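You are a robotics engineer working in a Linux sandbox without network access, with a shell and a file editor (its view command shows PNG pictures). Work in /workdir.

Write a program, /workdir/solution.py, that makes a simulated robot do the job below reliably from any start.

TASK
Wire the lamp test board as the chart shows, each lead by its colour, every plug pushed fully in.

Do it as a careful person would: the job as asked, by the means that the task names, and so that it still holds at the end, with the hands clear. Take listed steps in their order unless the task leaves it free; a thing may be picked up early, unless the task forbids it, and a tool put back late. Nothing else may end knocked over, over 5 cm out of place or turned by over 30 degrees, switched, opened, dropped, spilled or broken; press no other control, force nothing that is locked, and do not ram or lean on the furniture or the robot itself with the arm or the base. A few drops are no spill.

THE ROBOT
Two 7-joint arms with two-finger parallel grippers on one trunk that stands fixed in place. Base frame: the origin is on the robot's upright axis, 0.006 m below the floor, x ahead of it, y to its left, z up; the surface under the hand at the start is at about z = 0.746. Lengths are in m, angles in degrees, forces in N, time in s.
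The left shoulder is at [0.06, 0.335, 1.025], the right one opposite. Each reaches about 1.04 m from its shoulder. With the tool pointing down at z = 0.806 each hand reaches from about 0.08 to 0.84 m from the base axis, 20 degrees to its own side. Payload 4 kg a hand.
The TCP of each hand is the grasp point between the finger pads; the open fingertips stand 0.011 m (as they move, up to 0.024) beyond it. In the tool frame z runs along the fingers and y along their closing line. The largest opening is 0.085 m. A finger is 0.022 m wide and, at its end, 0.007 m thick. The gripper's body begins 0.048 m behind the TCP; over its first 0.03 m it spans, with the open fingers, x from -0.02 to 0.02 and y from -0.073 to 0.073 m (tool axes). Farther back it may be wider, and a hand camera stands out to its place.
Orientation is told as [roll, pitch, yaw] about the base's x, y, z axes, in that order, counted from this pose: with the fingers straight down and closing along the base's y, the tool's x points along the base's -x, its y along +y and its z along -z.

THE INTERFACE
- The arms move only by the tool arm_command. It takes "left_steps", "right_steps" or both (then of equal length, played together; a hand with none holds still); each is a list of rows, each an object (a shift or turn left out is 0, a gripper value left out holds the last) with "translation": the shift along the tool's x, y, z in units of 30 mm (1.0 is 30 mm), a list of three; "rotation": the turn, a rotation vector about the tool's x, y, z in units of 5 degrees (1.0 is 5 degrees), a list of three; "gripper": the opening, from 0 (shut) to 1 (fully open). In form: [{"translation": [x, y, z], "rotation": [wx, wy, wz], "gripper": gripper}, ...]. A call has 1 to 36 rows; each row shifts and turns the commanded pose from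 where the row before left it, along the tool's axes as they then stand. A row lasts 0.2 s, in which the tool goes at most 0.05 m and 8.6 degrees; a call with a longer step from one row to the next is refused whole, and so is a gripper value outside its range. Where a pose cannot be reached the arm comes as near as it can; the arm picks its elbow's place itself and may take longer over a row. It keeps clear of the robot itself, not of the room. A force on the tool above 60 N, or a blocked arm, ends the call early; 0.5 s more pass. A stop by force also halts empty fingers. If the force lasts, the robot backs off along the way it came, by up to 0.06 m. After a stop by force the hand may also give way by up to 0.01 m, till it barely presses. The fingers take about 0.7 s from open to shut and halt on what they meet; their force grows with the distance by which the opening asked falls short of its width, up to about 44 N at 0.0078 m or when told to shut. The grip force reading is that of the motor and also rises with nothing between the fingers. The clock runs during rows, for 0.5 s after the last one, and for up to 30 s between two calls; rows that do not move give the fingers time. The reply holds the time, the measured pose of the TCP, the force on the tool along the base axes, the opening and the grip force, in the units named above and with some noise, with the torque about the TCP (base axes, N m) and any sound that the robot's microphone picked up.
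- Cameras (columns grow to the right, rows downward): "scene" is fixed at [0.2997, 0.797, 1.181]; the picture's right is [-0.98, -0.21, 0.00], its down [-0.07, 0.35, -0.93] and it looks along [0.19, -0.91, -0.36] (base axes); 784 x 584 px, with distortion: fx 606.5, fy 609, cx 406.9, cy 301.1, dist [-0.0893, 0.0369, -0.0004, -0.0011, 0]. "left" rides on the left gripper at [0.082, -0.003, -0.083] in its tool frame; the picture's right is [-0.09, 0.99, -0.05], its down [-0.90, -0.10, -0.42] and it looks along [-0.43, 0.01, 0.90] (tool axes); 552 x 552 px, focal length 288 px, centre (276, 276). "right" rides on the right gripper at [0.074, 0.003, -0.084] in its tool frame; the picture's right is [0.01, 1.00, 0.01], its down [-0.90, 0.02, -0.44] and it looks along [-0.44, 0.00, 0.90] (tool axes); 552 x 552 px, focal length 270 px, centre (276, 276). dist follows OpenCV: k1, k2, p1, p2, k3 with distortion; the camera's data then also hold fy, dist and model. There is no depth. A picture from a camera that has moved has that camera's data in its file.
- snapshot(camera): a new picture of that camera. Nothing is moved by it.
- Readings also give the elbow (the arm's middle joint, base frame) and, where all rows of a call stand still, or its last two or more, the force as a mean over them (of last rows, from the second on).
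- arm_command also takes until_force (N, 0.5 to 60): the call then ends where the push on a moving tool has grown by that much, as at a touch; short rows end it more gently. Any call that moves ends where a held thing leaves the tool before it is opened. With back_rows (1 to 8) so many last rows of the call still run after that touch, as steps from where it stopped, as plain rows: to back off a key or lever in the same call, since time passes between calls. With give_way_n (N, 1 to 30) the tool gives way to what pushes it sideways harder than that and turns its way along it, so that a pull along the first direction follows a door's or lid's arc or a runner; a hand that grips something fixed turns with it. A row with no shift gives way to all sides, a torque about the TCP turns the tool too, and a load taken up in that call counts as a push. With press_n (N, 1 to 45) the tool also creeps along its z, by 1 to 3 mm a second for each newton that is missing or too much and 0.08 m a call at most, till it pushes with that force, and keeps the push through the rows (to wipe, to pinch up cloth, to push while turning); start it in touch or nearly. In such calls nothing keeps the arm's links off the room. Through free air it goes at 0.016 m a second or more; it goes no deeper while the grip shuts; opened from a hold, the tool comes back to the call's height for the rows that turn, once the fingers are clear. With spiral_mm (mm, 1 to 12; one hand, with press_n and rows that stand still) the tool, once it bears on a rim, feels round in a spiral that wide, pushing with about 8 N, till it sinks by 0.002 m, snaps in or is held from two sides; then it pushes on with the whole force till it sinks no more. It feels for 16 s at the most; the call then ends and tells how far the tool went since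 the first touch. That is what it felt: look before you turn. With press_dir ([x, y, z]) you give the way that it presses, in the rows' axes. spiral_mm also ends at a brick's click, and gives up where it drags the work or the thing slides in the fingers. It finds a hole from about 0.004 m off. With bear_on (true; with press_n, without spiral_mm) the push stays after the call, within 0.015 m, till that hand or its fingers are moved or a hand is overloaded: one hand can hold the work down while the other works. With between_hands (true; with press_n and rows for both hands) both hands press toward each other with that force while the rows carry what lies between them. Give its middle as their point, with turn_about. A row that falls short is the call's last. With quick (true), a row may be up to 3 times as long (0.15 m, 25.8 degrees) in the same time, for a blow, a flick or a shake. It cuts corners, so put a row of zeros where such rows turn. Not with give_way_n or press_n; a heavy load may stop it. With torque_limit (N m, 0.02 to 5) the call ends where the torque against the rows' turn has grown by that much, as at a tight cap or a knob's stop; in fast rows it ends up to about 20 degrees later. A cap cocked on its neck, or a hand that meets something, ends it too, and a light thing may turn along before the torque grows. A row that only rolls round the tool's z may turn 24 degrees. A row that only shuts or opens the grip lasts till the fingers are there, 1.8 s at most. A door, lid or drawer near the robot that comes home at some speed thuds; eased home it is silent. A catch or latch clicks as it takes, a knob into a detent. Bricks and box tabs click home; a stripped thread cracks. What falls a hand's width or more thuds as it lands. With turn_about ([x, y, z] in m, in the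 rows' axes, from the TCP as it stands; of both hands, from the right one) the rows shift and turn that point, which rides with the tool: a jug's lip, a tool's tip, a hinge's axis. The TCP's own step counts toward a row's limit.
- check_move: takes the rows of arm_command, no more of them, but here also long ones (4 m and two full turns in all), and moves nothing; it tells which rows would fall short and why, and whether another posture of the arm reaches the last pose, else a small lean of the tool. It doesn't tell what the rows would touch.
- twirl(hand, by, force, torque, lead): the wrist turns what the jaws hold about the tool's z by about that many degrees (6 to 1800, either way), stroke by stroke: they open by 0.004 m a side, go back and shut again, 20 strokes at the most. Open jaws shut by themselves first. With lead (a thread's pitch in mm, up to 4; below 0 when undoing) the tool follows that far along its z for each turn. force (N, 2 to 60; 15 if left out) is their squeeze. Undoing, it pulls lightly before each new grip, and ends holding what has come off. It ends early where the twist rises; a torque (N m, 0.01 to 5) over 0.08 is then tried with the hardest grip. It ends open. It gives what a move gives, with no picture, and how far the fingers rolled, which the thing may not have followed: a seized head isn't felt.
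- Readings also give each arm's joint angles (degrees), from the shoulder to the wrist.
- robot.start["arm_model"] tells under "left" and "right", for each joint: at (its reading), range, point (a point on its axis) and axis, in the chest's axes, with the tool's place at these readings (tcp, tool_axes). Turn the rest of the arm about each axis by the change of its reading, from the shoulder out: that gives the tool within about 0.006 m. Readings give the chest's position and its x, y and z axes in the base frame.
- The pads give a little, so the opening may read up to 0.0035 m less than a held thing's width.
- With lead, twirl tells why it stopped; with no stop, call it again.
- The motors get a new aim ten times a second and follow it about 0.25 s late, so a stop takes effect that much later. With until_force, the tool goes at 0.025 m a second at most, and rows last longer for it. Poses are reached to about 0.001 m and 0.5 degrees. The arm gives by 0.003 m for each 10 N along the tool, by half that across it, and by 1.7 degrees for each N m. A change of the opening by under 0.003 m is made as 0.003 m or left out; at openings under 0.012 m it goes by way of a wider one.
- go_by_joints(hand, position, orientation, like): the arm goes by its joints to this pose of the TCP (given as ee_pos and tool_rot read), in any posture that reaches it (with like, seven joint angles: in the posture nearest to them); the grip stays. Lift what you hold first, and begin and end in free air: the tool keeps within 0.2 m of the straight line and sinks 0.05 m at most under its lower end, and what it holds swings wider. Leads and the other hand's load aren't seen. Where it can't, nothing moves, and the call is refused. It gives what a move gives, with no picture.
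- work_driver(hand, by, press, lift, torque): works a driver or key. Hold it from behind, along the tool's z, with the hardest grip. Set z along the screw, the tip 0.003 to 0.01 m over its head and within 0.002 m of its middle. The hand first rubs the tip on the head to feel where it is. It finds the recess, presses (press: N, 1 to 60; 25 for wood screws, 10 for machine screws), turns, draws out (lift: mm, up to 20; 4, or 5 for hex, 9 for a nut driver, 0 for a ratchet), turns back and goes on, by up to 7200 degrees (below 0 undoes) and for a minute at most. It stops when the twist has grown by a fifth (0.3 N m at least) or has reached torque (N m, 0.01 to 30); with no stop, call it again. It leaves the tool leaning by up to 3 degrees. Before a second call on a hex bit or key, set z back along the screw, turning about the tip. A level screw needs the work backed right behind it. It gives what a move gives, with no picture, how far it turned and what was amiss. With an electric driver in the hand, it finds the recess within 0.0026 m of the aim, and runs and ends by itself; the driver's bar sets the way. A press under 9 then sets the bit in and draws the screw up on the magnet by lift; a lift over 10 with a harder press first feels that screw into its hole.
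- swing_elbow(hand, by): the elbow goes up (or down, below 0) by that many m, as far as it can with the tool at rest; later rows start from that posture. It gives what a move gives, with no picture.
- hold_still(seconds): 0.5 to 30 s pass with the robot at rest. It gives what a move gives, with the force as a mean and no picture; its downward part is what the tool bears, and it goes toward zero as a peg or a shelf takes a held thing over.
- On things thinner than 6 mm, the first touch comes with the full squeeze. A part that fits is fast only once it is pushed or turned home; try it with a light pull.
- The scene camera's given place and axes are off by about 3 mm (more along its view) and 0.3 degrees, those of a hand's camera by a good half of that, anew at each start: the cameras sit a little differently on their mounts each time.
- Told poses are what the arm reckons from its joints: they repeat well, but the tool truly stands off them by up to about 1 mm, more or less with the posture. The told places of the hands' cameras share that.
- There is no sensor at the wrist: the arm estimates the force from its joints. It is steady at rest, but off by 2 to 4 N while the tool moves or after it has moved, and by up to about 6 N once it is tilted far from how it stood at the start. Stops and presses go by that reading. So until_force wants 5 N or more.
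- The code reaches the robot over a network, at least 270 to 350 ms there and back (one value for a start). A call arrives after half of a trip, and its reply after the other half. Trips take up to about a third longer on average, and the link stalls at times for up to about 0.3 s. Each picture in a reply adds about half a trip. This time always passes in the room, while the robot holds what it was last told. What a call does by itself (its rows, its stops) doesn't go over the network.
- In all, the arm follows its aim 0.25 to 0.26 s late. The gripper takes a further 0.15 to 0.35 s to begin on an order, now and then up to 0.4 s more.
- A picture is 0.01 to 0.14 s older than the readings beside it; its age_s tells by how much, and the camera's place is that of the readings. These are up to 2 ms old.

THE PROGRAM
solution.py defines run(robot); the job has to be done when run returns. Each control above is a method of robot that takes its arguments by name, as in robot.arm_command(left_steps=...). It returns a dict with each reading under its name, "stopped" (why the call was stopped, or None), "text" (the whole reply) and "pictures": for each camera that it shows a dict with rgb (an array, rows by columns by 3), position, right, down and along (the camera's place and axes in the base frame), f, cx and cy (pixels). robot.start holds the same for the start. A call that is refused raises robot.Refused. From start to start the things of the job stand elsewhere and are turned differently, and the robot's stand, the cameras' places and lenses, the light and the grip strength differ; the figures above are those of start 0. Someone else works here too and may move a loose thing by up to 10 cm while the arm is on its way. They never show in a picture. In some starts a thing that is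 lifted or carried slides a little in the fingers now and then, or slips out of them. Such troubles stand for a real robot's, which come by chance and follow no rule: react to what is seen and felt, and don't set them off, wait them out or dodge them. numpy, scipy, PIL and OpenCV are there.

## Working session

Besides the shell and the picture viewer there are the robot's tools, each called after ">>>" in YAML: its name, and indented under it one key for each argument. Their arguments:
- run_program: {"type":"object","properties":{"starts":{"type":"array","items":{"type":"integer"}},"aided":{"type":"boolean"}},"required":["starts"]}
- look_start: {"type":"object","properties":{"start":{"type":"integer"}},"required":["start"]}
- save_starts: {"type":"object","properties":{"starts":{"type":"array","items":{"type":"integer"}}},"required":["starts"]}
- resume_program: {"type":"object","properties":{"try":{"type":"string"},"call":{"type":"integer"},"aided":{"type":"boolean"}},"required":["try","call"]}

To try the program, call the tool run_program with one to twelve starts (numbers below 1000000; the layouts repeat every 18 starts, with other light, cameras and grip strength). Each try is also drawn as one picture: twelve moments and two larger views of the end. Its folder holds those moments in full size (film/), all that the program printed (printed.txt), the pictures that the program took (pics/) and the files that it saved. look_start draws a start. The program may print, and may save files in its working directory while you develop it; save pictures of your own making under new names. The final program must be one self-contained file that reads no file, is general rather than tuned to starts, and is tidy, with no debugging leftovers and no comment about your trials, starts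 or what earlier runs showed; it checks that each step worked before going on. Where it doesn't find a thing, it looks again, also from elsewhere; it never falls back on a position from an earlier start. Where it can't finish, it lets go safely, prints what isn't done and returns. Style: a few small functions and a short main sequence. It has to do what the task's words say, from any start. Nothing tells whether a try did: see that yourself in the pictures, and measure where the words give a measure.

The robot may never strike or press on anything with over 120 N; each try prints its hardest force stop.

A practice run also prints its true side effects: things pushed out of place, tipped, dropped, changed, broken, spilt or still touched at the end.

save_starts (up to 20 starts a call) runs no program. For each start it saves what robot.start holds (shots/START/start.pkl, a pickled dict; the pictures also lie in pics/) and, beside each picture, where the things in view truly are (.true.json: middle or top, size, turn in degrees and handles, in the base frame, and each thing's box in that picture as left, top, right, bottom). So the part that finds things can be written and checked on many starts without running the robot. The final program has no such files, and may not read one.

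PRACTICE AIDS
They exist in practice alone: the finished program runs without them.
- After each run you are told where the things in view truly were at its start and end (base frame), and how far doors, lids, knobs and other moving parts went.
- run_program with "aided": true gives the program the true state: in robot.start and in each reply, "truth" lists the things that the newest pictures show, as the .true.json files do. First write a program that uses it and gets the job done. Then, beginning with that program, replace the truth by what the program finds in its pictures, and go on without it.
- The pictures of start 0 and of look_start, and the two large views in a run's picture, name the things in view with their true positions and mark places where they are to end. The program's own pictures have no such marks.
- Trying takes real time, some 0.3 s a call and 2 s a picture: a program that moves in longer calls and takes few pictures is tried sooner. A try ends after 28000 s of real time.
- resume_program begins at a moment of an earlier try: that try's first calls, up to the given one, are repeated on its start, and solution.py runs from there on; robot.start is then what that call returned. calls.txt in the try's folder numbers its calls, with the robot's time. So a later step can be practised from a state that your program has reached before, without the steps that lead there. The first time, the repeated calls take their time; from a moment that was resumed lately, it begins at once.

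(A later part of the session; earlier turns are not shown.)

```bash
cd /workdir && sed -n 420,900p final.py
```

```text
    for limit in (25, 5, 2):
        near = np.linalg.norm(misses(change), axis=1) < limit
        change = least_squares(lambda c: np.r_[misses(c)[near].ravel(), c[5:8] / 0.003, c[8:] / 0.005],
                               change, loss="soft_l1", x_scale=0.001).x
    if near.sum() < 15:
        return None
    hand.board, scale, hand.mount_error = model(change)
    return scale


def board_shift(marks, points, reach):
    """The shift of the board, within that reach, that brings its marks onto the points, and how many meet one."""
    starts, ends = np.nonzero(np.linalg.norm(marks[:, None] - points, axis=2) < reach)
    if not len(starts):
        return np.eye(4), 0
    tree, guesses = cKDTree(points), []
    for yaw in np.arange(-180 * reach, 180 * reach, 0.5):
        moved = (marks - marks[starts, None]) @ heading(yaw).T + points[ends, None]
        merits = ramp(tree.query(moved)[0], 0.007, 0.003).sum(1) - 20 * np.linalg.norm(moved - marks, axis=2).mean(1)
        guesses.append((merits.max(), moved[merits.argmax()]))
    gaps, nearest = tree.query(max(guesses, key=lambda guess: guess[0])[1])
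    was, seen = marks[gaps < 0.005], points[nearest[gaps < 0.005]]
    if len(was) < 3 and np.abs(seen - was).max() > 0.012:
        return np.eye(4), 0

    def shift(change):
        return frame([*change[:2], 0], heading(change[2]))

    change = least_squares(lambda c: np.r_[(out_of(shift(c), was) - seen).ravel(), c * [0.1, 0.1, 0.0005]],
                           [0, 0, 0], loss="soft_l1", f_scale=0.001).x
    return shift(change), len(was)


# ---------------------------------------------------------------- the chart

def chart_order(picture):
    """The colours of the chart's terminals from left to right, or None if they can't be read.

    A cut that crosses two wires of every strong colour lies just under the terminals.
    The wires are evenly spaced there, and the white ones fill the two gaps.
    """
    hues, saturation, value = picture.shades
    hues = np.where((saturation > 0.27) & (value > 0.4), hues, -1)
    across = np.arange(0.45, -0.45, -0.001)
    votes = {}
    for height, slope in product(np.arange(0.5, 0.15, -0.003), (-0.08, 0, 0.08)):
        cut = np.column_stack([np.full_like(across, 0.25), across, height + slope * across])
        labels = picture.sample(hues, cut, order=0, outside=-1)
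        wires = []
        for index, name in enumerate(HUES):
            runs = ndimage.find_objects(ndimage.label(labels == index)[0])
            wires += [((run.start + run.stop) / 2, name) for run, in runs if 3 <= run.stop - run.start < 25]
        wires.sort()
        if sorted(name for _, name in wires) != sorted(2 * list(HUES)):
            continue
        places = np.array([place for place, _ in wires])
        spacing = np.median(np.diff(places))
        steps = np.diff(places) / spacing
        slots = np.r_[0, np.cumsum(np.round(steps))].astype(int)
        if np.abs(steps - np.round(steps)).max() > 0.3 or steps.min() < 0.5 or slots[-1] >= SOCKETS:
            continue
        white = picture.sample(value, cut)
        along = np.polyfit(slots, places, 2)
        orders = []
        for first in range(slots[-1] - SOCKETS + 1, 1):
            row = range(first, first + SOCKETS)
            gaps = np.polyval(along, np.setdiff1d(row, slots))
            named = dict(zip(slots, (name for _, name in wires)))
            orders.append((np.interp(gaps, np.arange(len(white)), white).sum(),
                           tuple(named.get(slot, "white") for slot in row)))
        order = max(orders)[1]
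        votes[order] = votes.get(order, 0) + 1
    return max(votes, key=votes.get) if votes and max(votes.values()) >= 3 else None


def read_chart(hand):
    for place, lean, yaw in [([-0.04, -0.02, 0.36], 66, 0), ([-0.07, -0.02, 0.39], 66, -10),
                             ([-0.07, 0.02, 0.39], 66, 10), ([-0.02, 0, 0.33], 72, 0)]:
        hand.move(risen(hand.pose(), 0.2), hand_pose(place, lean, yaw))
        order = chart_order(hand.look())
        if order:
            return order
    raise Trouble("the chart could not be read")


# ---------------------------------------------------------------- seeing plugs and cords

@lru_cache
def body_edges():
    """Points along the edges of a plug's body, inside their rounding, and the faces that meet there."""
    half = np.array([HALF_LENGTH, HALF_WIDTH, HALF_WIDTH]) - ROUNDING
    edges = []
    for axis, count in enumerate((5, 3, 3)):
        along, first, second = np.roll(np.eye(3), -axis, axis=0)
        for a, b, share in product((-1, 1), (-1, 1), np.linspace(-0.85, 0.85, count)):
            edges.append([(share * along + a * first + b * second) * half, a * first, b * second])
    return np.array(edges).transpose(1, 0, 2)


def plug_pose(plug):
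    """A plug is told by the middle of its body and the yaw, rise and roll of its pin."""
    return frame(plug[:3], heading(*plug[3:]))


def plug_match(picture, layer, plugs, scale, margin):
    """How well the outline of each of these plugs fits a colour layer of the picture."""
    places, axes = plugs[:, :3], heading(*plugs[:, 3:].T)
    sight = unit(np.einsum("ni,nij->nj", picture.pose[:3, 3] - places, axes))

    def seen(local, source=layer):
        return picture.sample(source, places[:, None] + scale * local @ axes.transpose(0, 2, 1))

    core, first, second = body_edges()
    a, b = (sight @ first.T)[..., None], (sight @ second.T)[..., None]
    outward = unit(first * abs(b) + second * abs(a))
    on_rim = (a * b < 0)[..., 0]
    inner, outer = seen(core + outward * (ROUNDING - margin)), seen(core + outward * (ROUNDING + margin))
    body = ((inner - 0.8 * outer) * on_rim).sum(1) / np.maximum(on_rim.sum(1), 1)

    aside = unit(np.cross(sight, [1, 0, 0]))[:, None]

    def rod(stations, radii, source):
        middle, radii = np.outer(stations, [1, 0, 0]), np.reshape(radii, (-1, 1))
        return sum(seen(middle + side * aside * np.maximum(radii - margin, 0), source)
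                   - seen(middle + side * aside * (radii + margin), source) for side in (-1, 1)).mean(1) / 2

    boot = rod(-HALF_LENGTH - np.array([0.005, 0.009, 0.014]), [0.0033, 0.0029, CORD_RADIUS], layer)
    pin = rod(HALF_LENGTH + np.array([0.008, 0.012]), [0.0018] * 2, picture.layers["white"])
    beyond = rod(HALF_LENGTH + PIN + np.array([0.004, 0.008]), [CORD_RADIUS] * 2, layer)
    return body + 0.35 * boot + 0.15 * pin - 0.2 * np.maximum(beyond, 0)


def climb(score, start, spread, rounds=10):
    """Maximises the score of a plug by a random search that narrows."""
    random = np.random.default_rng(0)
    best, spread = np.array(start, float), np.array(spread, float)
    for _ in range(rounds):
        tried = np.vstack([best, best + spread * random.normal(size=(200, len(best)))])
        elite = tried[np.argsort(-score(tried))[:12]]
        best, spread = elite[:4].mean(0), 0.4 * spread + 0.5 * elite.std(0)
    return score(best[None])[0], best


def overlapping(plug, places):
    return (np.abs(into(plug_pose(plug), places)) < [0.02, 0.008, 0.009]).all(-1)


def plug_scorer(pictures, colour, scale, margin=0.0013):
    """Rates plugs by their outlines in the pictures, and a little by how flat they lie on the mat."""
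    def score(plugs):
        match = np.mean([plug_match(p, p.layers[colour], plugs, scale, margin) for p in pictures], axis=0)
        lowest = plugs[:, 2] - HALF_WIDTH - HALF_LENGTH * np.abs(np.sin(np.radians(plugs[:, 4])))
        return match - 0.001 * np.abs(plugs[:, 4:]).sum(1) - ramp(lowest, -0.003, -0.02)
    return score


def distinct(fits):
    """The plugs that fit well enough, the best first, without doubles."""
    plugs = []
    for quality, plug in sorted(fits, key=lambda fit: -fit[0]):
        if quality > 0.5 and not any(overlapping(other, plug[:3]) for other in plugs):
            plugs.append(plug)
    return plugs


def fit_plugs(pictures, colour, seeds, scale):
    """Likely plugs around the seeds, with their scores. In a single picture they count as lying flat."""
    if not len(seeds):
        return []
    seeds = np.random.default_rng(0).permutation(seeds)[:260]
    tried = np.array([[*seed, yaw, 0, 0] for seed in seeds for yaw in range(-180, 180, 15)])
    tried = tried[np.argsort(-plug_scorer(pictures, colour, scale, 0.0025)(tried))]
    spread = np.array([0.002, 0.002, 0.003, 8, 12, 10]) * (1 if len(pictures) > 1 else [1, 1, 0, 1, 0, 0])
    fits = []
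    while len(tried) and len(fits) < 6:
        fits.append(climb(plug_scorer(pictures, colour, scale), tried[0], spread))
        turned = np.abs(wrapped(tried[:, 3] - tried[0, 3])) > 40
        tried = tried[turned | ~(overlapping(tried[0], tried[:, :3]) | overlapping(fits[-1][1], tried[:, :3]))]
    return fits


def carve(pictures, points):
    """The lead colour's index at each point, or -1. Near the mat, one picture may show it hidden."""
    labels = np.sort([p.sample(p.labels, points, order=0, outside=-1) for p in pictures], axis=0)
    middle = labels[len(labels) // 2]
    agreeing = (labels == middle).sum(0) + (points[..., 2] < 0.013)
    on_board = (points[..., 0] > -0.005) & (np.abs(points[..., 1]) < HALF_BOARD)
    return np.where((labels[0] >= 0) & (agreeing >= len(pictures)) & ~on_board, middle, -1)


def thick(mask):
    """Those cells of a grid where the mask is wider than a cord."""
    return ndimage.binary_erosion(mask, np.ones((4, 4, 1)))


def corded_groups(mask):
    """Numbers those groups of cells of a flat grid that hold some length of cord."""
    def opened(size):
        return cv2.morphologyEx(np.uint8(mask), cv2.MORPH_OPEN, disc(size))

    slim = mask[..., 0] & (cv2.dilate(opened(17), disc(11)) == 0)
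    cord = slim & (opened(2) > cv2.dilate(opened(5), disc(5)))
    groups, count = ndimage.label(cv2.dilate(np.uint8(slim), disc(15)))
    return (groups * slim * (np.bincount(groups[cord], minlength=count + 1) > 20)[groups])[..., None]


def map_leads(pictures, colours, scale):
    """For each colour that is found, the cells of the mat that its lead covers and its plugs; and all covered cells."""
    nearest = np.argmin([np.abs(MAT[..., 1] - picture.pose[1, 3]) for picture in pictures], axis=0)
    labels = np.choose(nearest, [carve([picture], MAT) for picture in pictures])
    leads = {}
    for colour in colours:
        groups = corded_groups(labels == COLOURS.index(colour))
        plugs = distinct([fit for i, picture in enumerate(pictures)
                          for fit in fit_plugs([picture], colour, MAT[thick(groups) & (nearest == i)], scale)])[:2]
        if plugs:
            own = [groups[overlapping(plug, MAT)].max(initial=0) for plug in plugs]
            leads[colour] = Lead(np.isin(groups, own) & (groups > 0), plugs)
    return leads, labels >= 0


def lies_on(upper, lower):
    """Whether the upper lead's cells join pieces of the lower one."""
    pieces, _ = ndimage.label(lower.cells, np.ones((3, 3, 3)))
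    large = lower.cells & (np.bincount(pieces.ravel()) > 15)[pieces]
    joined, _ = ndimage.label(lower.cells | ndimage.binary_dilation(upper.cells, iterations=2), np.ones((3, 3, 3)))
    return len(set(joined[large])) < len(set(pieces[large]))


def scan(hand, colour, count, place, filled, scale):
    """Looks closely at a place from three sides: up to count loose plugs of that colour and all that lies there."""
    pictures = []
    for side in np.copysign(1, hand.pose()[1, 3] - place[1]) * np.array([1, 0, -1]):
        x, y = place[0] + (-0.01 if side else 0.03), place[1] + 0.075 * side
        low = side and (x < -0.035 or abs(y) > HALF_BOARD + 0.1)
        hand.travel(hand_pose([x, y, 0.115 if low else 0.19], 10 * abs(side), -22 * side), opening=FULL_OPENING)
        pictures.append(hand.look())
    span = np.arange(-0.12, 0.12, 0.002)
    points = grid(place[0] + span - 0.02, place[1] + span, np.arange(0.002, 0.11, 0.002))
    labels = carve(pictures, points)
    in_sockets = (points[..., 0] > -0.04) & (points[..., 2] > 0.022) & (np.abs(points[..., 1]) < HALF_BOARD)
    own = (labels == COLOURS.index(colour)) & ~in_sockets
    plugs = distinct(fit_plugs(pictures, colour, points[thick(own)], scale))[:count]
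    # Carving leaves a ridge on top of each thing, so the topmost layer is dropped.
    solid = (labels >= 0) & (np.roll(labels, -1, axis=2) >= 0)
    for socket in filled:
        x, y, z = np.moveaxis(np.abs(points - socket), -1, 0)
        solid |= np.maximum(y, z) < np.interp(x, [0.027, 0.028, 0.06, 0.061], [HALF_WIDTH, 0.004, 0.002, 0])
    return Sight(colour, pictures, plugs, points[solid], own[solid])


def trace_cord(points, start, direction, length):
    """Places and directions every 5 mm along the cord that runs through the points."""
    stations, place, missed = [], start, 0
    for _ in range(int(length / 0.005)):
        step = 0.005 * direction
        near = points[np.linalg.norm(points - place - step, axis=1) < 0.006] - place - step
        missed = 0 if len(near) >= 3 else missed + 1
        if missed > 4:
            break
        if not missed:
            step = step + near.mean(0) - (near.mean(0) @ direction) * direction
            direction = unit(direction + 0.5 * unit(step))
            stations.append((place + step, direction))
        place = place + step
    return stations


def free_end(points, socket):
    """Follows a plugged-in cord through the points, across gaps, for when its other plug can't be made out.

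    Tells where that plug is thought to be, and places and directions from there back along the cord.
    """
    points = np.vstack([socket - [2 * HALF_LENGTH + BOOT, 0, 0], points])
    tree = cKDTree(points)
    for gap in (0.015, 0.025, 0.035, 0.05):
        ways = dijkstra(tree.sparse_distance_matrix(tree, gap), indices=0)
        if ways[np.isfinite(ways)].max() > CORD - 0.06:
            break
    sections = [points[np.abs(ways - way) < 0.005] for way in np.arange(0.12, CORD - 0.01, 0.005)]
    places = np.array([section.mean(0) for section in sections if len(section) > 2 and section.std(0).max() < 0.005])
    if len(places) < 6:
        return None, []
    stations = list(zip(places[2:-2], unit(places[:-4] - places[4:])))[::-1]
    yaw = yaw_of(places[-1] - places[-12:][0])
    rest = CORD + BOOT + HALF_LENGTH - ways[tree.query(places[-1])[1]]
    return np.array([*out_of(frame(places[-1], heading(yaw)), [rest, 0, 0])[:2], HALF_WIDTH, yaw, 0, 0]), stations


def held_plug(picture, colour, guess, scale):
    """Measures the pose of the plug in the fingers, starting from a guess."""
    hues, saturation, value = picture.shades
    if colour == "white":
        red = cv2.GaussianBlur(picture.rgb[..., 0], (0, 0), 0.6)
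        strength = np.maximum(0.7 * red / np.percentile(red, 99.8) - 0.13, 0)
    else:
        strength = saturation * value * (hues == COLOURS.index(colour))
    layer = strength / np.maximum(cv2.dilate(strength, disc(7)), 0.4)
    start = np.array([*guess[:3, 3], 0, np.degrees(np.arcsin(guess[2, 0])), 0])

    def score(plugs):
        return plug_match(picture, layer, plugs, scale, 0.001) - np.abs(plugs - start) @ [4, 10, 30, 0, 0.003, 0]

    quality, plug = climb(score, start, [0.005, 0.0007, 0.001, 0, 10, 0], rounds=14)
    if quality < 0.3:
        raise Trouble(f"no {colour} plug is seen in the fingers")
    settled, untilted = climb(score, start, [0.002, 0.0007, 0.0003, 0, 0, 0], rounds=6)
    return plug_pose(plug if quality > settled + 0.05 else untilted)


def plug_front(picture, colour, socket, scale, least=0.45):
    """Where the front of a plug of that colour is seen at the socket; None if no outline fits at least that well."""
    home = np.array([*(socket - [HALF_LENGTH * scale, 0, 0]), 0, 0, 0])
    if np.abs(picture.project(socket) - picture.centre).max() > 0.6 * picture.focal:
        return None
    quality, plug = climb(plug_scorer([picture], colour, scale), home, [0.007, 0.003, 0, 2, 0, 10])
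    return socket + plug[:3] - home[:3] if quality > least and overlapping(home, plug[:3]) else None


def fronts_anywhere(picture, colour, scale):
    """The fronts of all plugs of that colour in the picture, supposing that they are as high as the sockets."""
    cells = MAT * [1, 1, 0] + [0, 0, SOCKET_HEIGHT * scale]
    groups = corded_groups(picture.sample(picture.labels, cells, order=0, outside=-1) == COLOURS.index(colour))
    plugs = distinct(fit_plugs([picture], colour, cells[thick(groups)], scale))
    return [out_of(plug_pose(plug), [HALF_LENGTH * scale, 0, 0]) for plug in plugs]


# ---------------------------------------------------------------- taking hold

def hits_board(pose, opening):
    """Whether the gripper would touch the board or the parts on top of it."""
    hull = [[a * half_x, b * (half_y + opening / 2), -back]
            for (back, half_x, half_y), a, b in product(GRIPPER_HULL, (-1, 1), (-1, 0, 1))]
    x, y, z = out_of(pose, hull).T
    inside = (x > -0.004) & (z < FACE_HEIGHT + 0.005) | (x > 0.012) & (z < 0.16)
    return (inside & (np.abs(y) < HALF_BOARD + 0.008)).any()


def fit_fingers(pose, half, things, target):
    """The best grasp at this pose, each finger keeping the gap with which it meets least on its way in."""
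    local = into(pose, things)
    passed = (np.abs(local[:, 0]) < HALF_FINGER + 0.001) & (local[:, 2] < 0)
    local, things = local[passed], things[passed]
    plugged_in = (things[:, 0] > -0.046) & (np.abs(things[:, 2] - SOCKET_HEIGHT) < 0.008)
    firm = np.where(plugged_in, 5, np.where(things[:, 2] > 0.018, 0.3, 1))
    gaps = np.array([[0.0015], [0.0025], [0.004], [0.006]])
    cost, chosen = 0, []
    for side in (1, -1):
        beyond = side * local[:, 1] - half - gaps
        trapped = (side * local[:, 1] >= 0) * (beyond < 0) * np.where(things[:, 2] > 0.013, 4, 1)
        landed = (beyond >= 0) * ramp(beyond, FINGER_END + 0.002, FINGER_END - 0.001)
        wedged = (beyond >= 0) & (beyond < FINGER_END - 0.4 * local[:, 2])
        costs = (trapped + firm * landed + np.where(plugged_in, 2, 0.04) * wedged).sum(1) / 20 + [1, 0.4, 0.1, 0]
        cost += costs.min()
        chosen.append(gaps[costs.argmin(), 0])
    pose, opening = pose @ frame([0, (chosen[0] - chosen[1]) / 2, 0]), 2 * half + sum(chosen)
    return Grasp(cost + 100 * hits_board(pose, opening), pose, opening, target)


def tip_height(lean, clearance):
    """The fingertips' height at which their lower corner keeps this clearance from the mat."""
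    return clearance + HALF_FINGER * abs(np.sin(np.radians(lean)))


def off_axis(plug, points):
    """How far the points lie beside a plug with its boot and the start of its cord, seen from above."""
    along, across, _ = into(frame(plug[:3], heading(plug[3])), points).T
    return np.hypot(along - np.clip(along, -0.045, HALF_LENGTH), across)


def plug_grasps(hand, sight, plug, scale):
    """Ways to take a plug by its body. Fingers that are set askew turn it as they shut."""
    along, across, _ = into(frame(plug[:3], heading(plug[3])), sight.points).T
    width = np.interp(along, [-0.06, -0.03, -0.019, -0.017, 0.017, 0.018], [12, 7, 6.5, 9, 9, 0]) / 1000
    itself = sight.own & (np.abs(across) < width) & (sight.points[:, 2] < plug[2] + 0.02)
    for other in sight.plugs:
        itself &= off_axis(plug, sight.points) < off_axis(other, sight.points) + 0.002
    pin = (along > 0.01) & (along < 0.03) & (np.abs(across) < 0.003) & (sight.points[:, 2] < plug[2] + 0.006)
    things = sight.points[~itself & ~pin & (np.hypot(along, across) < 0.07)]
    doubt = max(0.85 - plug_scorer(sight.pictures, sight.colour, scale)(plug[None])[0], 0)
    risk = 4 * doubt + 30 * doubt ** 2 + abs(plug[4]) / 20
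    grasps = []
    for skew, back, lean in product((0, -10, 10, -22, 22), (0.004, 0.001, 0.008), (16, 9)):
        x, y, z = out_of(plug_pose(plug), [-back, 0, 0])
        lean = lean + np.clip(plug[4], -20, 15)
        pose = hand_pose([x, y, max(z - 0.006, tip_height(lean, 0.0008))], lean, plug[3] + skew)
        turn = np.radians(abs(skew))
        half = scale * HALF_WIDTH * (1 / np.cos(turn) + 0.4 * abs(np.sin(np.radians(2 * plug[5]))))
        grasp = fit_fingers(pose, half + HALF_FINGER * np.tan(turn), things, plug)
        awkward = abs(skew) / 20 + 130 * abs(back - 0.004) + ((lean - plug[4] - 16) / 14) ** 2
        grasps.append(grasp._replace(cost=grasp.cost + risk + awkward + 2 * hand.strain(pose) ** 2))
    return grasps


def cord_behind(sight, plug):
    pose = plug_pose(plug)
    return trace_cord(sight.points[sight.own], out_of(pose, [-HALF_LENGTH - BOOT, 0, 0]), -pose[:3, 0], 0.13)


def cord_grasps(hand, sight, plug, stations):
    """Ways to pinch the cord behind a plug; best where it is single and lies on top."""
    if not stations:
        return []
    squash = [1, 1, 0.5]
    line = np.array([place + way * direction for place, direction in stations for way in (-0.005, 0, 0.005)])
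    off_line = cKDTree(line * squash).query(sight.points * squash)[0]
    itself = sight.own & (off_line < 0.0058)
    joining = sight.points[sight.own & ~itself & (off_line < 0.012) & ~overlapping(plug, sight.points)]
    grasps = []
    for (place, direction), skew, lean in product(stations[1:-2], (0, -15, 15), (2, 12)):
        yaw = wrapped(2 * yaw_of(direction)) / 2 + skew
        pinch = hand_pose([*place[:2], max(place[2] - 0.009, tip_height(lean, -0.0005))], lean, yaw)
        half = CORD_RADIUS + 0.001 + HALF_FINGER * np.tan(np.radians(abs(skew)))
        grasp = fit_fingers(pinch, half, sight.points[~itself], plug)
        along = (joining[np.linalg.norm(joining - place, axis=1) < 0.05] - place) @ direction
        doubled = min((along > 0).sum(), (along < 0).sum(), 12) / 3
        risk = doubled + ramp(place[2], 0.0055, 0.003) + 5 * direction[2] ** 2
        awkward = abs(skew) / 40 + lean / 25 + 20 * np.linalg.norm(place - plug[:3])
        grasps.append(grasp._replace(cost=grasp.cost + risk + awkward + 2 * hand.strain(pinch) ** 2))
    return grasps


def easiest(hand, grasps, limit):
    """The cheapest grasp under the limit that the arm reaches, or None. Places that were tried before cost more."""
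    def cost(grasp):
        return grasp.cost + 1.5 * (np.linalg.norm(hand.tried - grasp.pose[:3, 3], axis=1) < 0.007).sum()

    for grasp in sorted(grasps, key=cost)[:24:3]:
        if cost(grasp) > limit:
            break
        if hand.reaches(backed(grasp.pose, 0.06), grasp.pose):
            hand.tried = np.vstack([hand.tried, grasp.pose[:3, 3]])
            return grasp
    return None


def shut_on(hand, grasp):
    """Lowers the open fingers into the grasp, shuts them and tells their opening."""
    hand.move(backed(grasp.pose, 0.012), step=0.01, until_force=15)
    if not hand.move(grasp.pose, step=0.003, until_force=8) and hand.pose()[2, 3] > grasp.pose[2, 3] + 0.0055:
        raise Trouble("the fingers came down on something")
    return hand.grip(0)


def take_plug(hand, sight, grasp, scale):
    """Takes the plug after a last look at it; tells its pose in the fingers."""
    hand.travel(backed(grasp.pose, 0.055), opening=grasp.opening)
    picture, colour = hand.look(), sight.colour
    before = np.median([plug_scorer([p], colour, scale)(grasp.target[None]) for p in sight.pictures])
    score = plug_scorer([picture], colour, scale)
    quality, plug = climb(score, grasp.target, [0.001, 0.001, 0, 2, 0, 0], rounds=5)
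    backward, _ = climb(score, plug + [0, 0, 0, 180, 0, 0], [0.003, 0.003, 0.003, 4, 0, 0], rounds=5)
    drift = into(plug_pose(grasp.target), plug[:3])
    if quality < max(0.45 * before, backward - 0.1) or abs(drift[1]) > 0.003:
        raise Trouble(f"the {colour} plug does not lie as it was seen")
    width = shut_on(hand, grasp._replace(pose=grasp.pose @ frame([0, drift[1] / 2, 0])))
    if not 0.009 < width < 0.0138 + 0.003 * ramp(abs(plug[5]), 15, 25):
        raise Trouble(f"the fingers did not shut on the {colour} plug alone")
    x, _, z = into(hand.pose(), grasp.target[:3])
    lying = frame(out_of(hand.pose(), [x, 0, z]), heading(yaw_of(hand.pose()[:3, 1]) - 90, plug[4]))
    return np.linalg.inv(hand.pose()) @ lying


def let_go(hand, opening=0.022):
    """Opens the fingers a little, draws them back and opens them wider, so that no lead stays wedged in them."""
    if hand.holding() or hand.pose()[2, 3] < 0.06:
        hand.grip(np.clip(hand.read("gripper_width") + 0.008, opening, FULL_OPENING))
        hand.move(backed(hand.pose(), 0.065), step=0.015)
        hand.grip(0.045)


def set_down(hand):
    """Lowers what the fingers may hold and leaves it there."""
    if hand.holding():
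        x, _, z = hand.pose()[:3, 3]
        away = shifted(hand.pose(), [min(-0.07 - x, 0) if z > 0.02 else 0, 0, 0])
        hand.move(away, shifted(away, [0, 0, min(0.008 - z, 0)]), step=0.01, until_force=12)
    let_go(hand)


def roomy_shift(sight, grasp, anchor):
```

```bash
cd /workdir && sed -n 900,1341p final.py
```

```text
def roomy_shift(sight, grasp, anchor):
    """The shift and turn that bring the grasp's plug to the most room; anchor is its mate's place."""
    plug = grasp.target
    itself = sight.own & (off_axis(plug, sight.points) < 0.009)
    others = cKDTree(np.vstack([sight.points[~itself, :2], [[1, 1]]]))
    pivot = frame(grasp.pose[:3, 3])
    toward_board = np.interp(wrapped(plug[3]), [-100, -50, 50, 100], [50, 0, 0, -50])
    turn = pivot @ frame(turn=heading(toward_board)) @ np.linalg.inv(pivot)
    line = np.linspace(out_of(plug_pose(plug), [0.01, 0, 0]), grasp.pose[:3, 3], 12)
    on_plug = np.linalg.norm(line - plug[:3], axis=1) < 0.022

    def merit(shift):
        room = np.minimum(others.query(out_of(shift, line)[:, :2])[0], 0.035)
        x, y, _ = out_of(shift, plug[:3])
        astray = max(x + 0.07, 0) + max(-0.15 - x, 0) / 2 + max(abs(y - anchor[1]) - 0.1, 0)
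        beside_mate = max(0.07 - np.hypot(x - anchor[0], y - anchor[1]), 0)
        return room[on_plug].min() + room.mean() - astray - beside_mate / 2 - 0.1 * np.hypot(x - plug[0], y - plug[1])

    shifts = product((-0.09, -0.06, -0.03, -0.015, 0, 0.03), np.arange(-0.1, 0.101, 0.01))
    return max((shifted(turn, [x, y, 0]) for x, y in shifts if np.hypot(x, y) > 0.025), key=merit)


def move_aside(hand, sight, grasp, anchor):
    """Pinches the cord, draws its plug out from under any other and lays it down with more room; tells where."""
    plug, shift = grasp.target, roomy_shift(sight, grasp, anchor)
    trail = (grasp.pose[:3, 3] - plug[:3]) * [1, 1, 0]
    lift = [0, 0, 0.025 + 0.6 * np.linalg.norm(trail)]
    drawn, goal = shifted(grasp.pose, 0.03 * unit(trail)), shift @ grasp.pose

    def tethered(pose):
        way = anchor[:3] - pose[:3, 3]
        return shifted(pose, unit(way) * max(np.linalg.norm(way) + np.linalg.norm(trail) - CORD - 0.02, 0))

    hand.travel(backed(grasp.pose, 0.055), opening=grasp.opening)
    shut_on(hand, grasp)
    hand.move(*(tethered(shifted(pose, lift)) for pose in (drawn, goal)), step=0.01, until_force=10)
    hand.move(shifted(hand.pose(), [0, 0, 0.006 - hand.pose()[2, 3]]), step=0.01, until_force=8)
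    let_go(hand, 0.015)
    laid = shift @ plug_pose(plug)
    return np.array([*laid[:3, 3], yaw_of(laid[:3, 0]), 0, 0])


# ---------------------------------------------------------------- plugging in

def before_socket(socket, hold, gap, scale):
    """The hand's pose that holds the plug in line with the socket, its pin's tip this gap short of the face."""
    return frame(socket - [gap + scale * (HALF_LENGTH + PIN), 0, 0]) @ np.linalg.inv(hold)


def haul(hand, *poses):
    """Carries the plug through the poses, and stops if its lead catches."""
    hand.move(*poses, step=0.02, until_force=12)
    if hand.read("gripper_width") < 0.008:
        raise Trouble("the plug slipped out of the fingers")
    if hand.readings["stopped"]:
        raise Trouble("the lead is caught")


def lay_mate(hand, axes, landing):
    """Lifts the whole lead clear of the others and lowers it at that y, so that its hanging plug lies down."""
    haul(hand, risen(hand.pose(), HANGING))
    hand.move(*(frame([x, landing, HANGING - drop], axes) for x, drop in [(-0.04, 0), (-0.05, 0.05), (-0.11, 0.16)]),
              step=0.011)


def bear_down(holder, idle, pull, count=3):
    """That many rows, which bring the holding hand nearer to its firmest press and to that pull."""
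    felt, here = holder.force() - idle, holder.pose()[:3, 3]
    change = 0.00045 * (felt - [np.clip(pull, 0, 0.62 * abs(felt[2])), 0, 36])
    aimed = holder.pose(aimed=True)
    give = aimed[:3, 3] - here + unit(change) * min(np.linalg.norm(change), 0.012)
    give[2] = max(give[2], -np.sqrt(max(MOST_GIVE ** 2 - give[:2] @ give[:2], 0)))
    rows, holder.aim = holder.rows([frame(here + give, aimed[:3, :3])], 0.007)
    return rows + [{}] * (count - len(rows))


@contextmanager
def board_held(holder, socket):
    """Presses the shut fingers on the front edge of the board's top.

    Yields their force reading in free air and the place where they came to rest.
    """
    for aside, yaw, roll in [(0.058, 25, 45), (0.06, 25, 57), (0.06, 8, 50), (0.08, 40, 57), (0.1, 30, 66)]:
        touch = hand_pose([socket[0] + 0.005, socket[1] + aside * holder.side, FACE_HEIGHT + 0.011], 0,
                          yaw * holder.side, -roll * holder.side)
        above = shifted(backed(touch, 0.08), [0, 0, 0.055])
        if holder.reaches(above, touch):
            break
    else:
        raise Trouble("the other hand can't reach the board")
    holder.go(above, opening=0)
    try:
        holder.go(touch, step=0.015)
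        idle = holder.force()
        for _ in range(3):
            holder.command(bear_down(holder, idle, 7))
        if (holder.force() - idle)[2] < 6:
            raise Trouble("the other hand did not meet the board")
        yield idle, holder.pose()[:3, 3]
    finally:
        holder.move(holder.pose(), backed(holder.pose(), 0.02), above, step=0.02)


def way_to_go(hand, home):
    return home[0, 3] - hand.pose()[0, 3]


def find_hole(hand, home):
    """Feels round for the socket with the pin; home is the hand's pose with the plug fully in."""
    hand.command([{}] * 3, press_n=11, press_dir=hand.pose()[0, :3].tolist(), spiral_mm=8)
    sank = "sank" in hand.readings["text"]
    if not hand.readings["stopped"]:
        # The spiral has left the arm's aim unknown; a stop by touch sets it to where the hand is.
        hand.move(shifted(hand.pose(aimed=True), [0.015, 0, 0]), step=0.002, until_force=5)
    if way_to_go(hand, home) > PIN - 0.003 and not sank:
        raise Trouble("the pin did not find its socket")


def rocking(hand, socket, shift):
    """Rows that shift the hand's aim and rock the plug once round its pin, so that the pin doesn't bind."""
    aimed = shifted(hand.pose(aimed=True), shift)
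    pin = np.linalg.inv(hand.pose()) @ frame(socket)
    turns = [frame(turn=heading(2 * np.sin(phase), 3 * np.cos(phase))) for phase in np.arange(8) * np.pi / 4]
    rows, hand.aim = hand.rows([aimed @ pin @ turn @ np.linalg.inv(pin) for turn in turns] + [aimed, aimed], 1.0)
    return rows


def press_home(hand, socket, home, idle, rest):
    """Pushes harder step by step, unless the plug, the board or the holding hand slides; tells whether it snapped."""
    holder, slack, snaps, searched = hand.other, np.clip(hand.force(), -3, 3), hand.heard["snap"], False
    if way_to_go(hand, home) > PIN:
        hand.push_to(shifted(home, [0.004 - PIN, 0, 0]))
    for _ in range(30):
        force, yielded = hand.force() - slack, holder.pose()[:3, 3] - rest
        ahead = way_to_go(hand, home) + yielded[0]
        sliding = min(ahead, yielded[0], yielded[2]) < -0.004 or yielded[0] > 0.012
        if hand.heard["snap"] > snaps or -force[0] > FIRMEST or sliding:
            break
        if (holder.force() - idle)[2] < 14:
            holder.command(bear_down(holder, idle, 5))
        elif ahead > PIN - 0.003 and -force[0] > 7 and not searched:
            find_hole(hand, home)
            searched = True
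        else:
            rows = rocking(hand, socket, [0.0028, *np.clip(0.0002 * force[1:], -0.001, 0.001)])
            pull = 2 - force[0] + np.clip(1000 * yielded[0], 0, 6)
            hand.command(rows, **{f"{holder.name}_steps": bear_down(holder, idle, pull, len(rows))})
    return hand.heard["snap"] > snaps


def plug_in(hand, socket, home):
    """Pushes the held plug in and lets go while the other hand holds the board; tells whether it snapped in."""
    with board_held(hand.other, socket) as (idle, rest):
        snapped = press_home(hand, socket, home, idle, rest)
        hand.push_to(hand.pose())
        let_go(hand)
    return snapped


# ---------------------------------------------------------------- the job

class Bench:
    """The hands, the chart, the sockets that have their plugs and those of them whose plugs still stand out."""

    def __init__(self, robot):
        left = Hand(robot, "left")
        self.hands = [left, left.other]
        self.scale, self.chart, self.done, self.proud = 1.0, (), set(), set()
        self.setbacks = Counter()

    @property
    def sockets(self):
        return socket_places(self.scale)

    def open_sockets(self, *colours):
        return [i for i, name in enumerate(self.chart) if name in colours and i not in self.done]

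    def hand_for(self, spot, sockets=()):
        """The hand that is better placed for a spot (x, y, yaw), and to carry from there to these sockets.

        The other hand makes room. Beside the sockets it must find the board under it.
        """
        pose = hand_pose([*spot[:2], 0.02], 15, spot[2])
        poses = [pose] + [way for socket in sockets for way in (risen(pose, HANGING), hand_pose(socket, 15))]

        def effort(hand):
            unheld = any(socket[1] * hand.side < 0.1 - HALF_BOARD for socket in sockets)
            return unheld, sum(hand.strain(pose) ** 2 - hand.side * (hand.board @ pose)[1, 3] for pose in poses)

        hand = min(self.hands, key=effort)
        hand.other.park()
        return hand

    def look_down(self, x, y, z):
        hand = self.hand_for((x, y, 0))
        hand.travel(hand_pose([x, y, z], 0), opening=FULL_OPENING)
        return hand.look()

    def follow_board(self, pictures, reach, lost=False):
        """Moves the board's frame to where the pictures show empty sockets and seated plugs; tells how many."""
        marks = self.sockets
        points = [picture.meet(socket_spots(picture), 2, marks[0, 2]) for picture in pictures]
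        for index in self.done:
            colour = self.chart[index]
            raised = [0, 0, 1 + COLOURS.index(colour)]  # Each colour gets its own level, and pairs only with itself.
            for picture in [] if index in self.proud else pictures:
                fronts = (fronts_anywhere(picture, colour, self.scale) if lost
                          else [plug_front(picture, colour, marks[index], self.scale, 0.8)])
                points += [front + raised for front in fronts if front is not None]
            marks[index] += raised
        shift, count = board_shift(marks, np.vstack(points), reach)
        for hand in self.hands:
            hand.board = hand.board @ shift
        for picture in pictures:
            picture.pose = np.linalg.inv(shift) @ picture.pose
        return count

    def overview(self, x=-0.11, stops=(0.39, 0.13, -0.13, -0.39)):
        """Looks down on the whole mat and finds the board anew, even if it was moved."""
        pictures = [self.look_down(x, y, 0.24) for y in stops]
        if self.follow_board(pictures, 0.15) < SOCKETS / 2:
            self.follow_board(pictures, 0.3, lost=True)
        return pictures


def get_bearings(bench):
    """Finds the board with both hands, till they agree on it, and reads the chart."""
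    for hand in bench.hands:
        hand.park()
    for board, scale in board_guesses(bench.hands):
        scales = []
        for hand in bench.hands:
            hand.board = board
        for hand in bench.hands:
            hand.other.park()
            scales.append(calibrate(hand, scale))
        if all(scales) and np.abs(hand.board - hand.other.board).max() < 0.02:
            bench.scale = np.mean(scales)
            bench.chart = read_chart(bench.hand_for((-0.05, 0, 0)))
            return
    raise Trouble("the row of sockets was not found")


def survey(bench, colours):
    """Maps these leads from above, and from other places if one is missing."""
    leads = {}
    for view in [(), (-0.03, (-0.48, -0.24, 0, 0.24, 0.48))]:
        pictures = bench.overview(*view)
        found, covered = map_leads(pictures, colours, bench.scale)
        leads.update(found)
        if len(leads) == len(colours):
            break
    if not leads:
        raise Trouble("no loose lead is seen")
    return leads, covered


def next_colour(bench, leads):
    """The lead that drags the fewest others along and whose loop will cover the fewest loose plugs."""
    def cost(colour):
        left, right = bench.sockets[bench.open_sockets(colour), 1]
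        others = [lead for name, lead in leads.items() if name != colour]
        covered = sum(ramp(abs(y - (left + right) / 2) - (left - right) / 2, 0.03, 0.01) * ramp(x, -0.22, -0.05)
                      for lead in others for x, y, *_ in lead.plugs)
        return covered + 2 * sum(lies_on(lead, leads[colour]) for lead in others) + bench.setbacks[colour] // 2 * 3

    return min(leads, key=cost)


def free_landing(clutter, y, side):
    """Where to lower a lead beside its socket at y, so that its loose plug swings out to a free spot on that side."""
    taken = MAT[clutter & (np.abs(MAT[..., 0] + 0.11) < 0.04), 1]
    return min(y + side * np.array([0.03, 0.01, 0.05, 0.07]),
               key=lambda landing: ramp(np.abs(taken - landing - 0.05 * side), 0.04, 0.015).sum() // 40)


def fetch_plug(bench, colour, near):
    """Takes a loose plug of the colour near these places, first making room for it if need be.

    Tells the hand, the plug's pose in it and the side to which the lead bends.
    """
    targets = bench.sockets[bench.open_sockets(colour)]
    seated = [bench.sockets[i] for i in bench.done if bench.chart[i] == colour]
    # After a mishap with this lead, it is moved sooner.
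    for limit in ([2.5, 1, -1][bench.setbacks[colour] % 3], 3, 3.5, 5, 8):
        middle = np.mean(near, axis=0) if np.ptp(near, axis=0)[:2].max() < 0.14 else near[0]
        hand = bench.hand_for((*middle[:2], np.clip(middle[3], -80, 80)), targets)
        sight = scan(hand, colour, len(targets), middle, bench.sockets[list(bench.done)], bench.scale)
        near = sight.plugs
        grasp = easiest(hand, [grasp for plug in near for grasp in plug_grasps(hand, sight, plug, bench.scale)], limit)
        if grasp:
            bend = sum(into(plug_pose(grasp.target), plug[:3])[1] for plug in near)
            return hand, take_plug(hand, sight, grasp, bench.scale), 1 if bend > 0 else -1
        ends = [(plug, cord_behind(sight, plug)) for plug in near]
        if seated and not any(len(stations) > 8 for _, stations in ends):
            ends.append(free_end(sight.points[sight.own], seated[0]))
        pinch = easiest(hand, [grasp for end in ends for grasp in cord_grasps(hand, sight, *end)], 20)
        if pinch:
            mates = [] if seated else [plug for plug in near if plug is not pinch.target]
            near = [move_aside(hand, sight, pinch, [*seated, *mates, pinch.target][0]), *mates]
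        elif not near:
            break
    raise Trouble(f"no {colour} plug could be taken")


def seat_plug(bench, colour, near, clutter=None):
    """Puts a loose plug into its socket. Given the clutter on the mat, its mate is laid down clear of that."""
    hand, hold, side = fetch_plug(bench, colour, near)
    index = bench.open_sockets(colour)[-(side > 0)]
    socket = bench.sockets[index]
    lookout = shifted(before_socket(socket, hold, 0.02, bench.scale), [0, -0.02 * side, 0.06])
    drawn = backed(hand.pose(), 0.02) @ frame(-0.012 * hold[:3, 0])
    haul(hand, drawn, risen(drawn, 0.075))
    if clutter is None:
        haul(hand, lookout)
    else:
        lay_mate(hand, lookout[:3, :3], free_landing(clutter, socket[1], side))
        hand.go(lookout, step=0.012)
    picture = hand.look()
    hold = np.linalg.inv(hand.pose()) @ held_plug(picture, colour, hand.pose() @ hold, bench.scale)
    if abs(hold[0, 3]) > 0.013 or hits_board(before_socket(socket, hold, 0.004 - PIN, bench.scale), 2 * HALF_WIDTH):
        raise Trouble(f"the {colour} plug has slid too far in the fingers")
    if not bench.follow_board([picture], 0.018):
        raise Trouble("the board is not where it was")
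    haul(hand, *(before_socket(socket, hold, gap, bench.scale) for gap in (0.015, 0.005)))
    if not plug_in(hand, socket, before_socket(socket, hold, -PIN * bench.scale, bench.scale)):
        bench.proud.add(index)
    bench.done.add(index)


def find_mate(bench, colour):
    """The loose plug of a lead whose other plug is in; failing that, or after mishaps, the middle of its loop."""
    y = next(bench.sockets[i, 1] for i in bench.done if bench.chart[i] == colour)
    for x, aside in [(-0.06, 0), (-0.09, 0.1), (-0.09, -0.1)]:
        pictures = [bench.look_down(x, y + aside, 0.2)]
        bench.follow_board(pictures, 0.03)
        lead = map_leads(pictures, [colour], bench.scale)[0].get(colour)
        plugs = [plug for plug in lead.plugs if np.hypot(plug[0], plug[1] - y) > 0.025] if lead else []
        if plugs and bench.setbacks[colour] % 4 < 3:
            return plugs[:1]
    return [np.array([-0.08, y, 0, 0, 0, 0])]


def plug_gaps(bench, indices):
    """Looks down on the row: how far each of these plugs stands out. Those that are missing are struck off."""
    ys = bench.sockets[indices, 1]
    stops = np.linspace(ys.max() + 0.02, ys.min() - 0.02, 2 + len(indices) // 2)
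    pictures = [bench.look_down(0.05, y, 0.19) for y in stops]
    if len(indices) == SOCKETS:
        bench.follow_board(pictures, 0.03)
    gaps = {}
    for index in indices:
        fronts = [plug_front(picture, bench.chart[index], bench.sockets[index], bench.scale) for picture in pictures]
        if any(front is not None for front in fronts):
            gaps[index] = -np.median([front[0] for front in fronts if front is not None])
    bench.done -= set(indices) - set(gaps)
    bench.proud &= bench.done
    return gaps


def press_again(bench, index):
    """Presses a seated plug home from behind, with the fingers shut on its boot, where they can't slide off."""
    socket, colour = bench.sockets[index], bench.chart[index]
    bench.follow_board([bench.look_down(-0.06, socket[1], 0.2)], 0.03)
    gap = plug_gaps(bench, [index]).get(index)
    if gap is None:
        raise Trouble(f"the {colour} plug did not stay in")
    hand = bench.hand_for((-0.02, socket[1], 0), [socket])
    home = hand_pose(socket - [2 * HALF_LENGTH * bench.scale + HALF_FINGER, 0, 0.005], 16)
    grasp = Grasp(0, shifted(home, [-np.clip(gap, 0, 0.01) - 0.003, 0, 0]), 0.022, None)
    hand.travel(backed(grasp.pose, 0.055), opening=grasp.opening)
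    try:
        if shut_on(hand, grasp) < 0.001:
            bench.done.remove(index)
            bench.proud.remove(index)
            raise Trouble(f"the {colour} plug is not in its socket")
        if not plug_in(hand, socket, home):
            raise Trouble(f"the {colour} plug did not snap in")
        bench.proud.remove(index)
    finally:
        let_go(hand)


def all_home(bench):
    """Looks the row over. If a plug was heard to pop out, the one that stands out most is under suspicion."""
    gaps = plug_gaps(bench, list(range(SOCKETS)))
    bench.proud = {index for index, gap in gaps.items() if gap > 0.0028}
    heard = bench.hands[0].heard
    if not bench.proud and heard["snap"] - heard["pop"] < len(gaps):
        suspects = [index for index, gap in gaps.items() if gap > 0.001 and not bench.setbacks[index]]
        bench.proud = set(sorted(suspects, key=gaps.get)[-1:])
    return len(bench.done) == SOCKETS and not bench.proud


def wire_board(bench, mishaps):
    """Wires lead after lead, a begun one first, and goes on after a mishap till all plugs are seen to be home."""
    for _ in range(60):
        begun, loose = ([name for name in COLOURS if len(bench.open_sockets(name)) == left] for left in (1, 2))
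        proud = [index for index in bench.proud if bench.setbacks[index] < 2 + 2 * (len(bench.done) == SOCKETS)]
        item = min(proud or begun, key=lambda item: bench.setbacks[item], default=None)
        try:
            if proud:
                press_again(bench, item)
            elif loose and (not begun or bench.setbacks[item] > 3):
                leads, covered = survey(bench, loose)
                item = next_colour(bench, leads)
                seat_plug(bench, item, leads[item].plugs, covered & ~leads[item].cells)
            elif begun:
                seat_plug(bench, item, find_mate(bench, item))
            elif all_home(bench) or all(bench.setbacks[index] > 3 for index in bench.proud or [None]):
                return
        except mishaps as trouble:
            print(trouble)
            bench.setbacks[item] += 1
            for hand in bench.hands:
                set_down(hand)
            if sum(bench.setbacks.values()) > 24:
                return
            with suppress(*mishaps):
                bench.overview()


def report(bench):
    if not bench.chart:
        print("not done: no lead is plugged in")
    for index, colour in enumerate(bench.chart):
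        if index not in bench.done - bench.proud:
            print(f"not done: the {colour} plug is not fully in socket {index + 1} from the left")


def run(robot):
    bench, mishaps = Bench(robot), (Trouble, robot.Refused)
    try:
        get_bearings(bench)
        wire_board(bench, mishaps)
    except mishaps as trouble:
        print(trouble)
    for hand in bench.hands:
        with suppress(*mishaps):
            set_down(hand)
            hand.park()
    report(bench)
```

```bash
cd /workdir && cat sm.sh; ls runs | tail -15; ls runs/$(ls runs | tail -1)
```

```text
for d in runs/$1_*; do l=$d/log.txt; echo "${d#*start}: HOME $(grep -c '  HOME' $l) NOT $(grep -c 'NOT HOME' $l) felt $(grep -c '  felt' $l) aside $(grep -c '  aside' $l) thud $(grep -c thud $l) variant $(grep -c variant $l) maxgap $(grep GAPS $l | tail -1 | grep -o ': [-0-9.]*' | tr -d ': ' | sort -n | tail -1)"; done
026_start94
026_start95
026_start98
027_start108
027_start109
027_start111
027_start112
027_start114
027_start115
027_start116
027_start117
027_start119
027_start120
027_start122
027_start123
calls.txt
film
film.png
log.txt
meta.pkl
pics
printed.txt
solution.py
```

```bash
cd /workdir && for s in 115 117 122; do echo == $s; grep -n -B6 -A3 thud runs/027_start$s/log.txt | cut -c1-200; done; grep -H -E "END|pop" runs/027_*/log.txt | cut -c1-200
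```

```text
== 115
207-[p38]    cmd 301.7 r 5 {'until_force': 15} [-153.   -48.8   15.3] [  0.  -16.1  -9.4] F [ 1. -1.  1.] w 0.0243 q [ -3  58 -65 118  85  62  61] 
208-[p38]    cmd 303.6 r 5 {'until_force': 8} [-149.4  -49.     3.5] [  0.  -16.1  -9.4] F [ 1. -0.  0.] w 0.0243 q [ -3  60 -64 118  88  62  60] 
209-[p38]    cmd 305.2 r 1  [-149.5  -49.     3.5] [  0.  -16.1  -9.4] F [ 1. -1.  0.] w 0.011 q [ -3  60 -64 118  88  62  60] 
210-[p38] TAKEN purple right socket 11 side 1
211-[p38]    cmd 309.1 r 5 {'until_force': 12} [-167.3  -47.5   74.7] [  0.  -16.1  -9.5] F [ 0. -0. -0.] w 0.011 q [ -6  51 -72 117  76  66  66] 
212-[p38]    cmd 321.4 r 15 {'until_force': 12} [-167.2  -48.   360.7] [  0.  -16.1  -9.4] F [ 1. -1. -0.] w 0.011 q [-15  33 -94  84  49  96  98] 
213:[p38]    cmd 328.6 r 32  [-108.4 -149.9  200.4] [  0.  -16.   -2.8] F [ 0. -2.  1.] w 0.011 q [-34  48 -94 108  64  77 102] ['heard: thud']
214-[p38]    cmd 331.8 r 11  [ -50.7 -199.1   93.7] [  0.  -15.9  -2.8] F [ 0. -1.  1.] w 0.011 q [-36  60 -82 110  79  69 104] 
215-[p39]   held 0.89 [ -47.7 -200.6   96.1    0.    -0.1    0. ] d [-1.2 -1.5 -0.   0.   0.2  0. ]
216-[p39]   unmoved 0.0 [-1.2 -1.5 -0. ]
== 117
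432-[p59]   aside [-137. -126.   -0.] [-167.  -86.   -0.]
433-[p59]    cmd 655.6 r 13 {'until_force': 10} [-165.7  -84.7   45.4] [-0.3 -1.9 43.2] F [-1. -1. -2.] w 0.0024 q [  5  60 -67  97  62  66 133] 
434-[p59]    cmd 658.0 r 4 {'until_force': 8} [-165.7  -84.7    5.7] [-0.2 -1.9 43.2] F [-1. -1. -1.] w 0.0024 q [  6  63 -64  98  66  62 131] 
435-[p59]    cmd 659.4 r 1  [-165.6  -84.7    6.1] [-0.2 -1.9 43.2] F [-1. -1. -1.] w 0.0152 q [  6  63 -64  98  66  62 131] 
436-[p59]    cmd 661.2 r 5  [-167.7  -86.1   71.5] [-0.2 -2.  43.2] F [-0. -0. -2.] w 0.0152 q [  4  58 -69  96  60  68 135] 
437-[p59]    cmd 662.8 r 1  [-167.5  -86.1   71.2] [-0.2 -1.9 43.2] F [-0. -0. -2.] w 0.0452 q [  4  58 -69  96  60  68 135] 
438:[p59]    cmd 664.7 r 4  [-167.5  -86.   220.7] [-0.2 -2.  43.3] F [-3.  0. -1.] w 0.0452 q [  2  47 -78  84  48  84 144] ['heard: thud']
439-[p59]    park 669.1 r [ -74   54 -112   98   63   94  125] [ 0.142 -0.658  1.276] 
440-[p59]    cmd 672.4 l 12  [-155.5   14.9  112.8] [  0.5  -9.6 -29.3] F [-1.  0.  1.] w 0.0853 q [-12  63 -89 107  73  78 115] 
441-[p60]    cmd 674.5 l 4  [-115.3  -60.1  189.2] [ 0.   0.3 -6.9] F [ 0.  1. -1.] w 0.0853 q [  5  60 -84  74  60  94 109] 
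== 122
1384-[p181]    cmd 2079.2 l 18 {'until_force': 10} [-173.6  284.2   75.9] [-0.3 -1.8 81.5] F [ 1. -0. -1.] w 0.0016 q [-55  41 -57 118  49  49  67] ['stops so far: 7']
1385-[p181]    cmd 2082.8 l 7 {'until_force': 8} [-174.1  283.7    6.2] [-0.2 -1.8 81.5] F [-1. -1. -1.] w 0.0016 q [-48  47 -46 121  61  39  58] ['stops so far: 7']
1386-[p181]    cmd 2084.2 l 1  [-174.   284.9    6.5] [-0.3 -1.8 81.5] F [-0.  0. -0.] w 0.0145 q [-48  47 -46 120  61  39  58] ['stops so far: 7']
1387-[p181]    cmd 2086.2 l 5  [-175.   283.5   71.8] [-0.3 -1.8 81.5] F [ 0. -0. -1.] w 0.0145 q [-55  41 -56 118  50  48  66] ['stops so far: 7']
1388-[p181]    cmd 2087.6 l 1  [-175.1  283.4   71.6] [-0.3 -1.8 81.5] F [-0. -0. -1.] w 0.0455 q [-55  41 -56 118  50  48  66] ['stops so far: 7']
1389-[p181] TROUBLE no yellow plug could be taken
1390:[p181]    cmd 2090.8 l 12  [-109.6  390.4  240.3] [-0.3  0.   8.7] F [ 0.  1. -0.] w 0.0851 q [-70  49 -85  85  49  89 159] ['heard: thud', 'stops so far: 7']
1391-[p182]    cmd 2093.4 l 7  [-110.4  129.9  239.9] [0.3 0.1 9.1] F [-2. -0.  1.] w 0.0851 q [-38  43 -79  88  43  84 128] ['stops so far: 7']
1392-[p183]    cmd 2096.1 l 7  [-109.3 -129.9  240.2] [0.2 0.1 9.1] F [1. 2. 0.] w 0.0851 q [  4  51 -67  62  46  92 112] ['stops so far: 7']
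1393-[p184]    park 2100.9 l [ -74   55 -113   98   63   95  125] [0.1431 0.66   1.273 ] 
runs/027_start108/log.txt:[p167] END done 14 proud set() {'yellow': 1, 'red': 1} {'snap': 14}
runs/027_start109/log.txt:[p154] END done 14 proud set() {'red': 1} {'snap': 14}
runs/027_start111/log.txt:[p153] END done 14 proud set() {'purple': 1, 0: 1} {'snap': 14}
runs/027_start112/log.txt:[p141] END done 14 proud set() {} {'snap': 14}
runs/027_start114/log.txt:[p177] END done 14 proud set() {'red': 1} {'snap': 14}
runs/027_start115/log.txt:[p141] END done 14 proud set() {} {'snap': 14}
runs/027_start116/log.txt:[p150] END done 14 proud set() {'blue': 1} {'snap': 14}
runs/027_start117/log.txt:[p161] END done 14 proud set() {'white': 1} {'snap': 14}
runs/027_start119/log.txt:[p145] END done 14 proud set() {} {'snap': 14}
runs/027_start120/log.txt:[p166] END done 14 proud set() {'blue': 1} {'snap': 14}
runs/027_start122/log.txt:[p295] END done 14 proud set() {'yellow': 7} {'snap': 14}
runs/027_start123/log.txt:[p165] END done 14 proud set() {'purple': 1} {'snap': 14}
```

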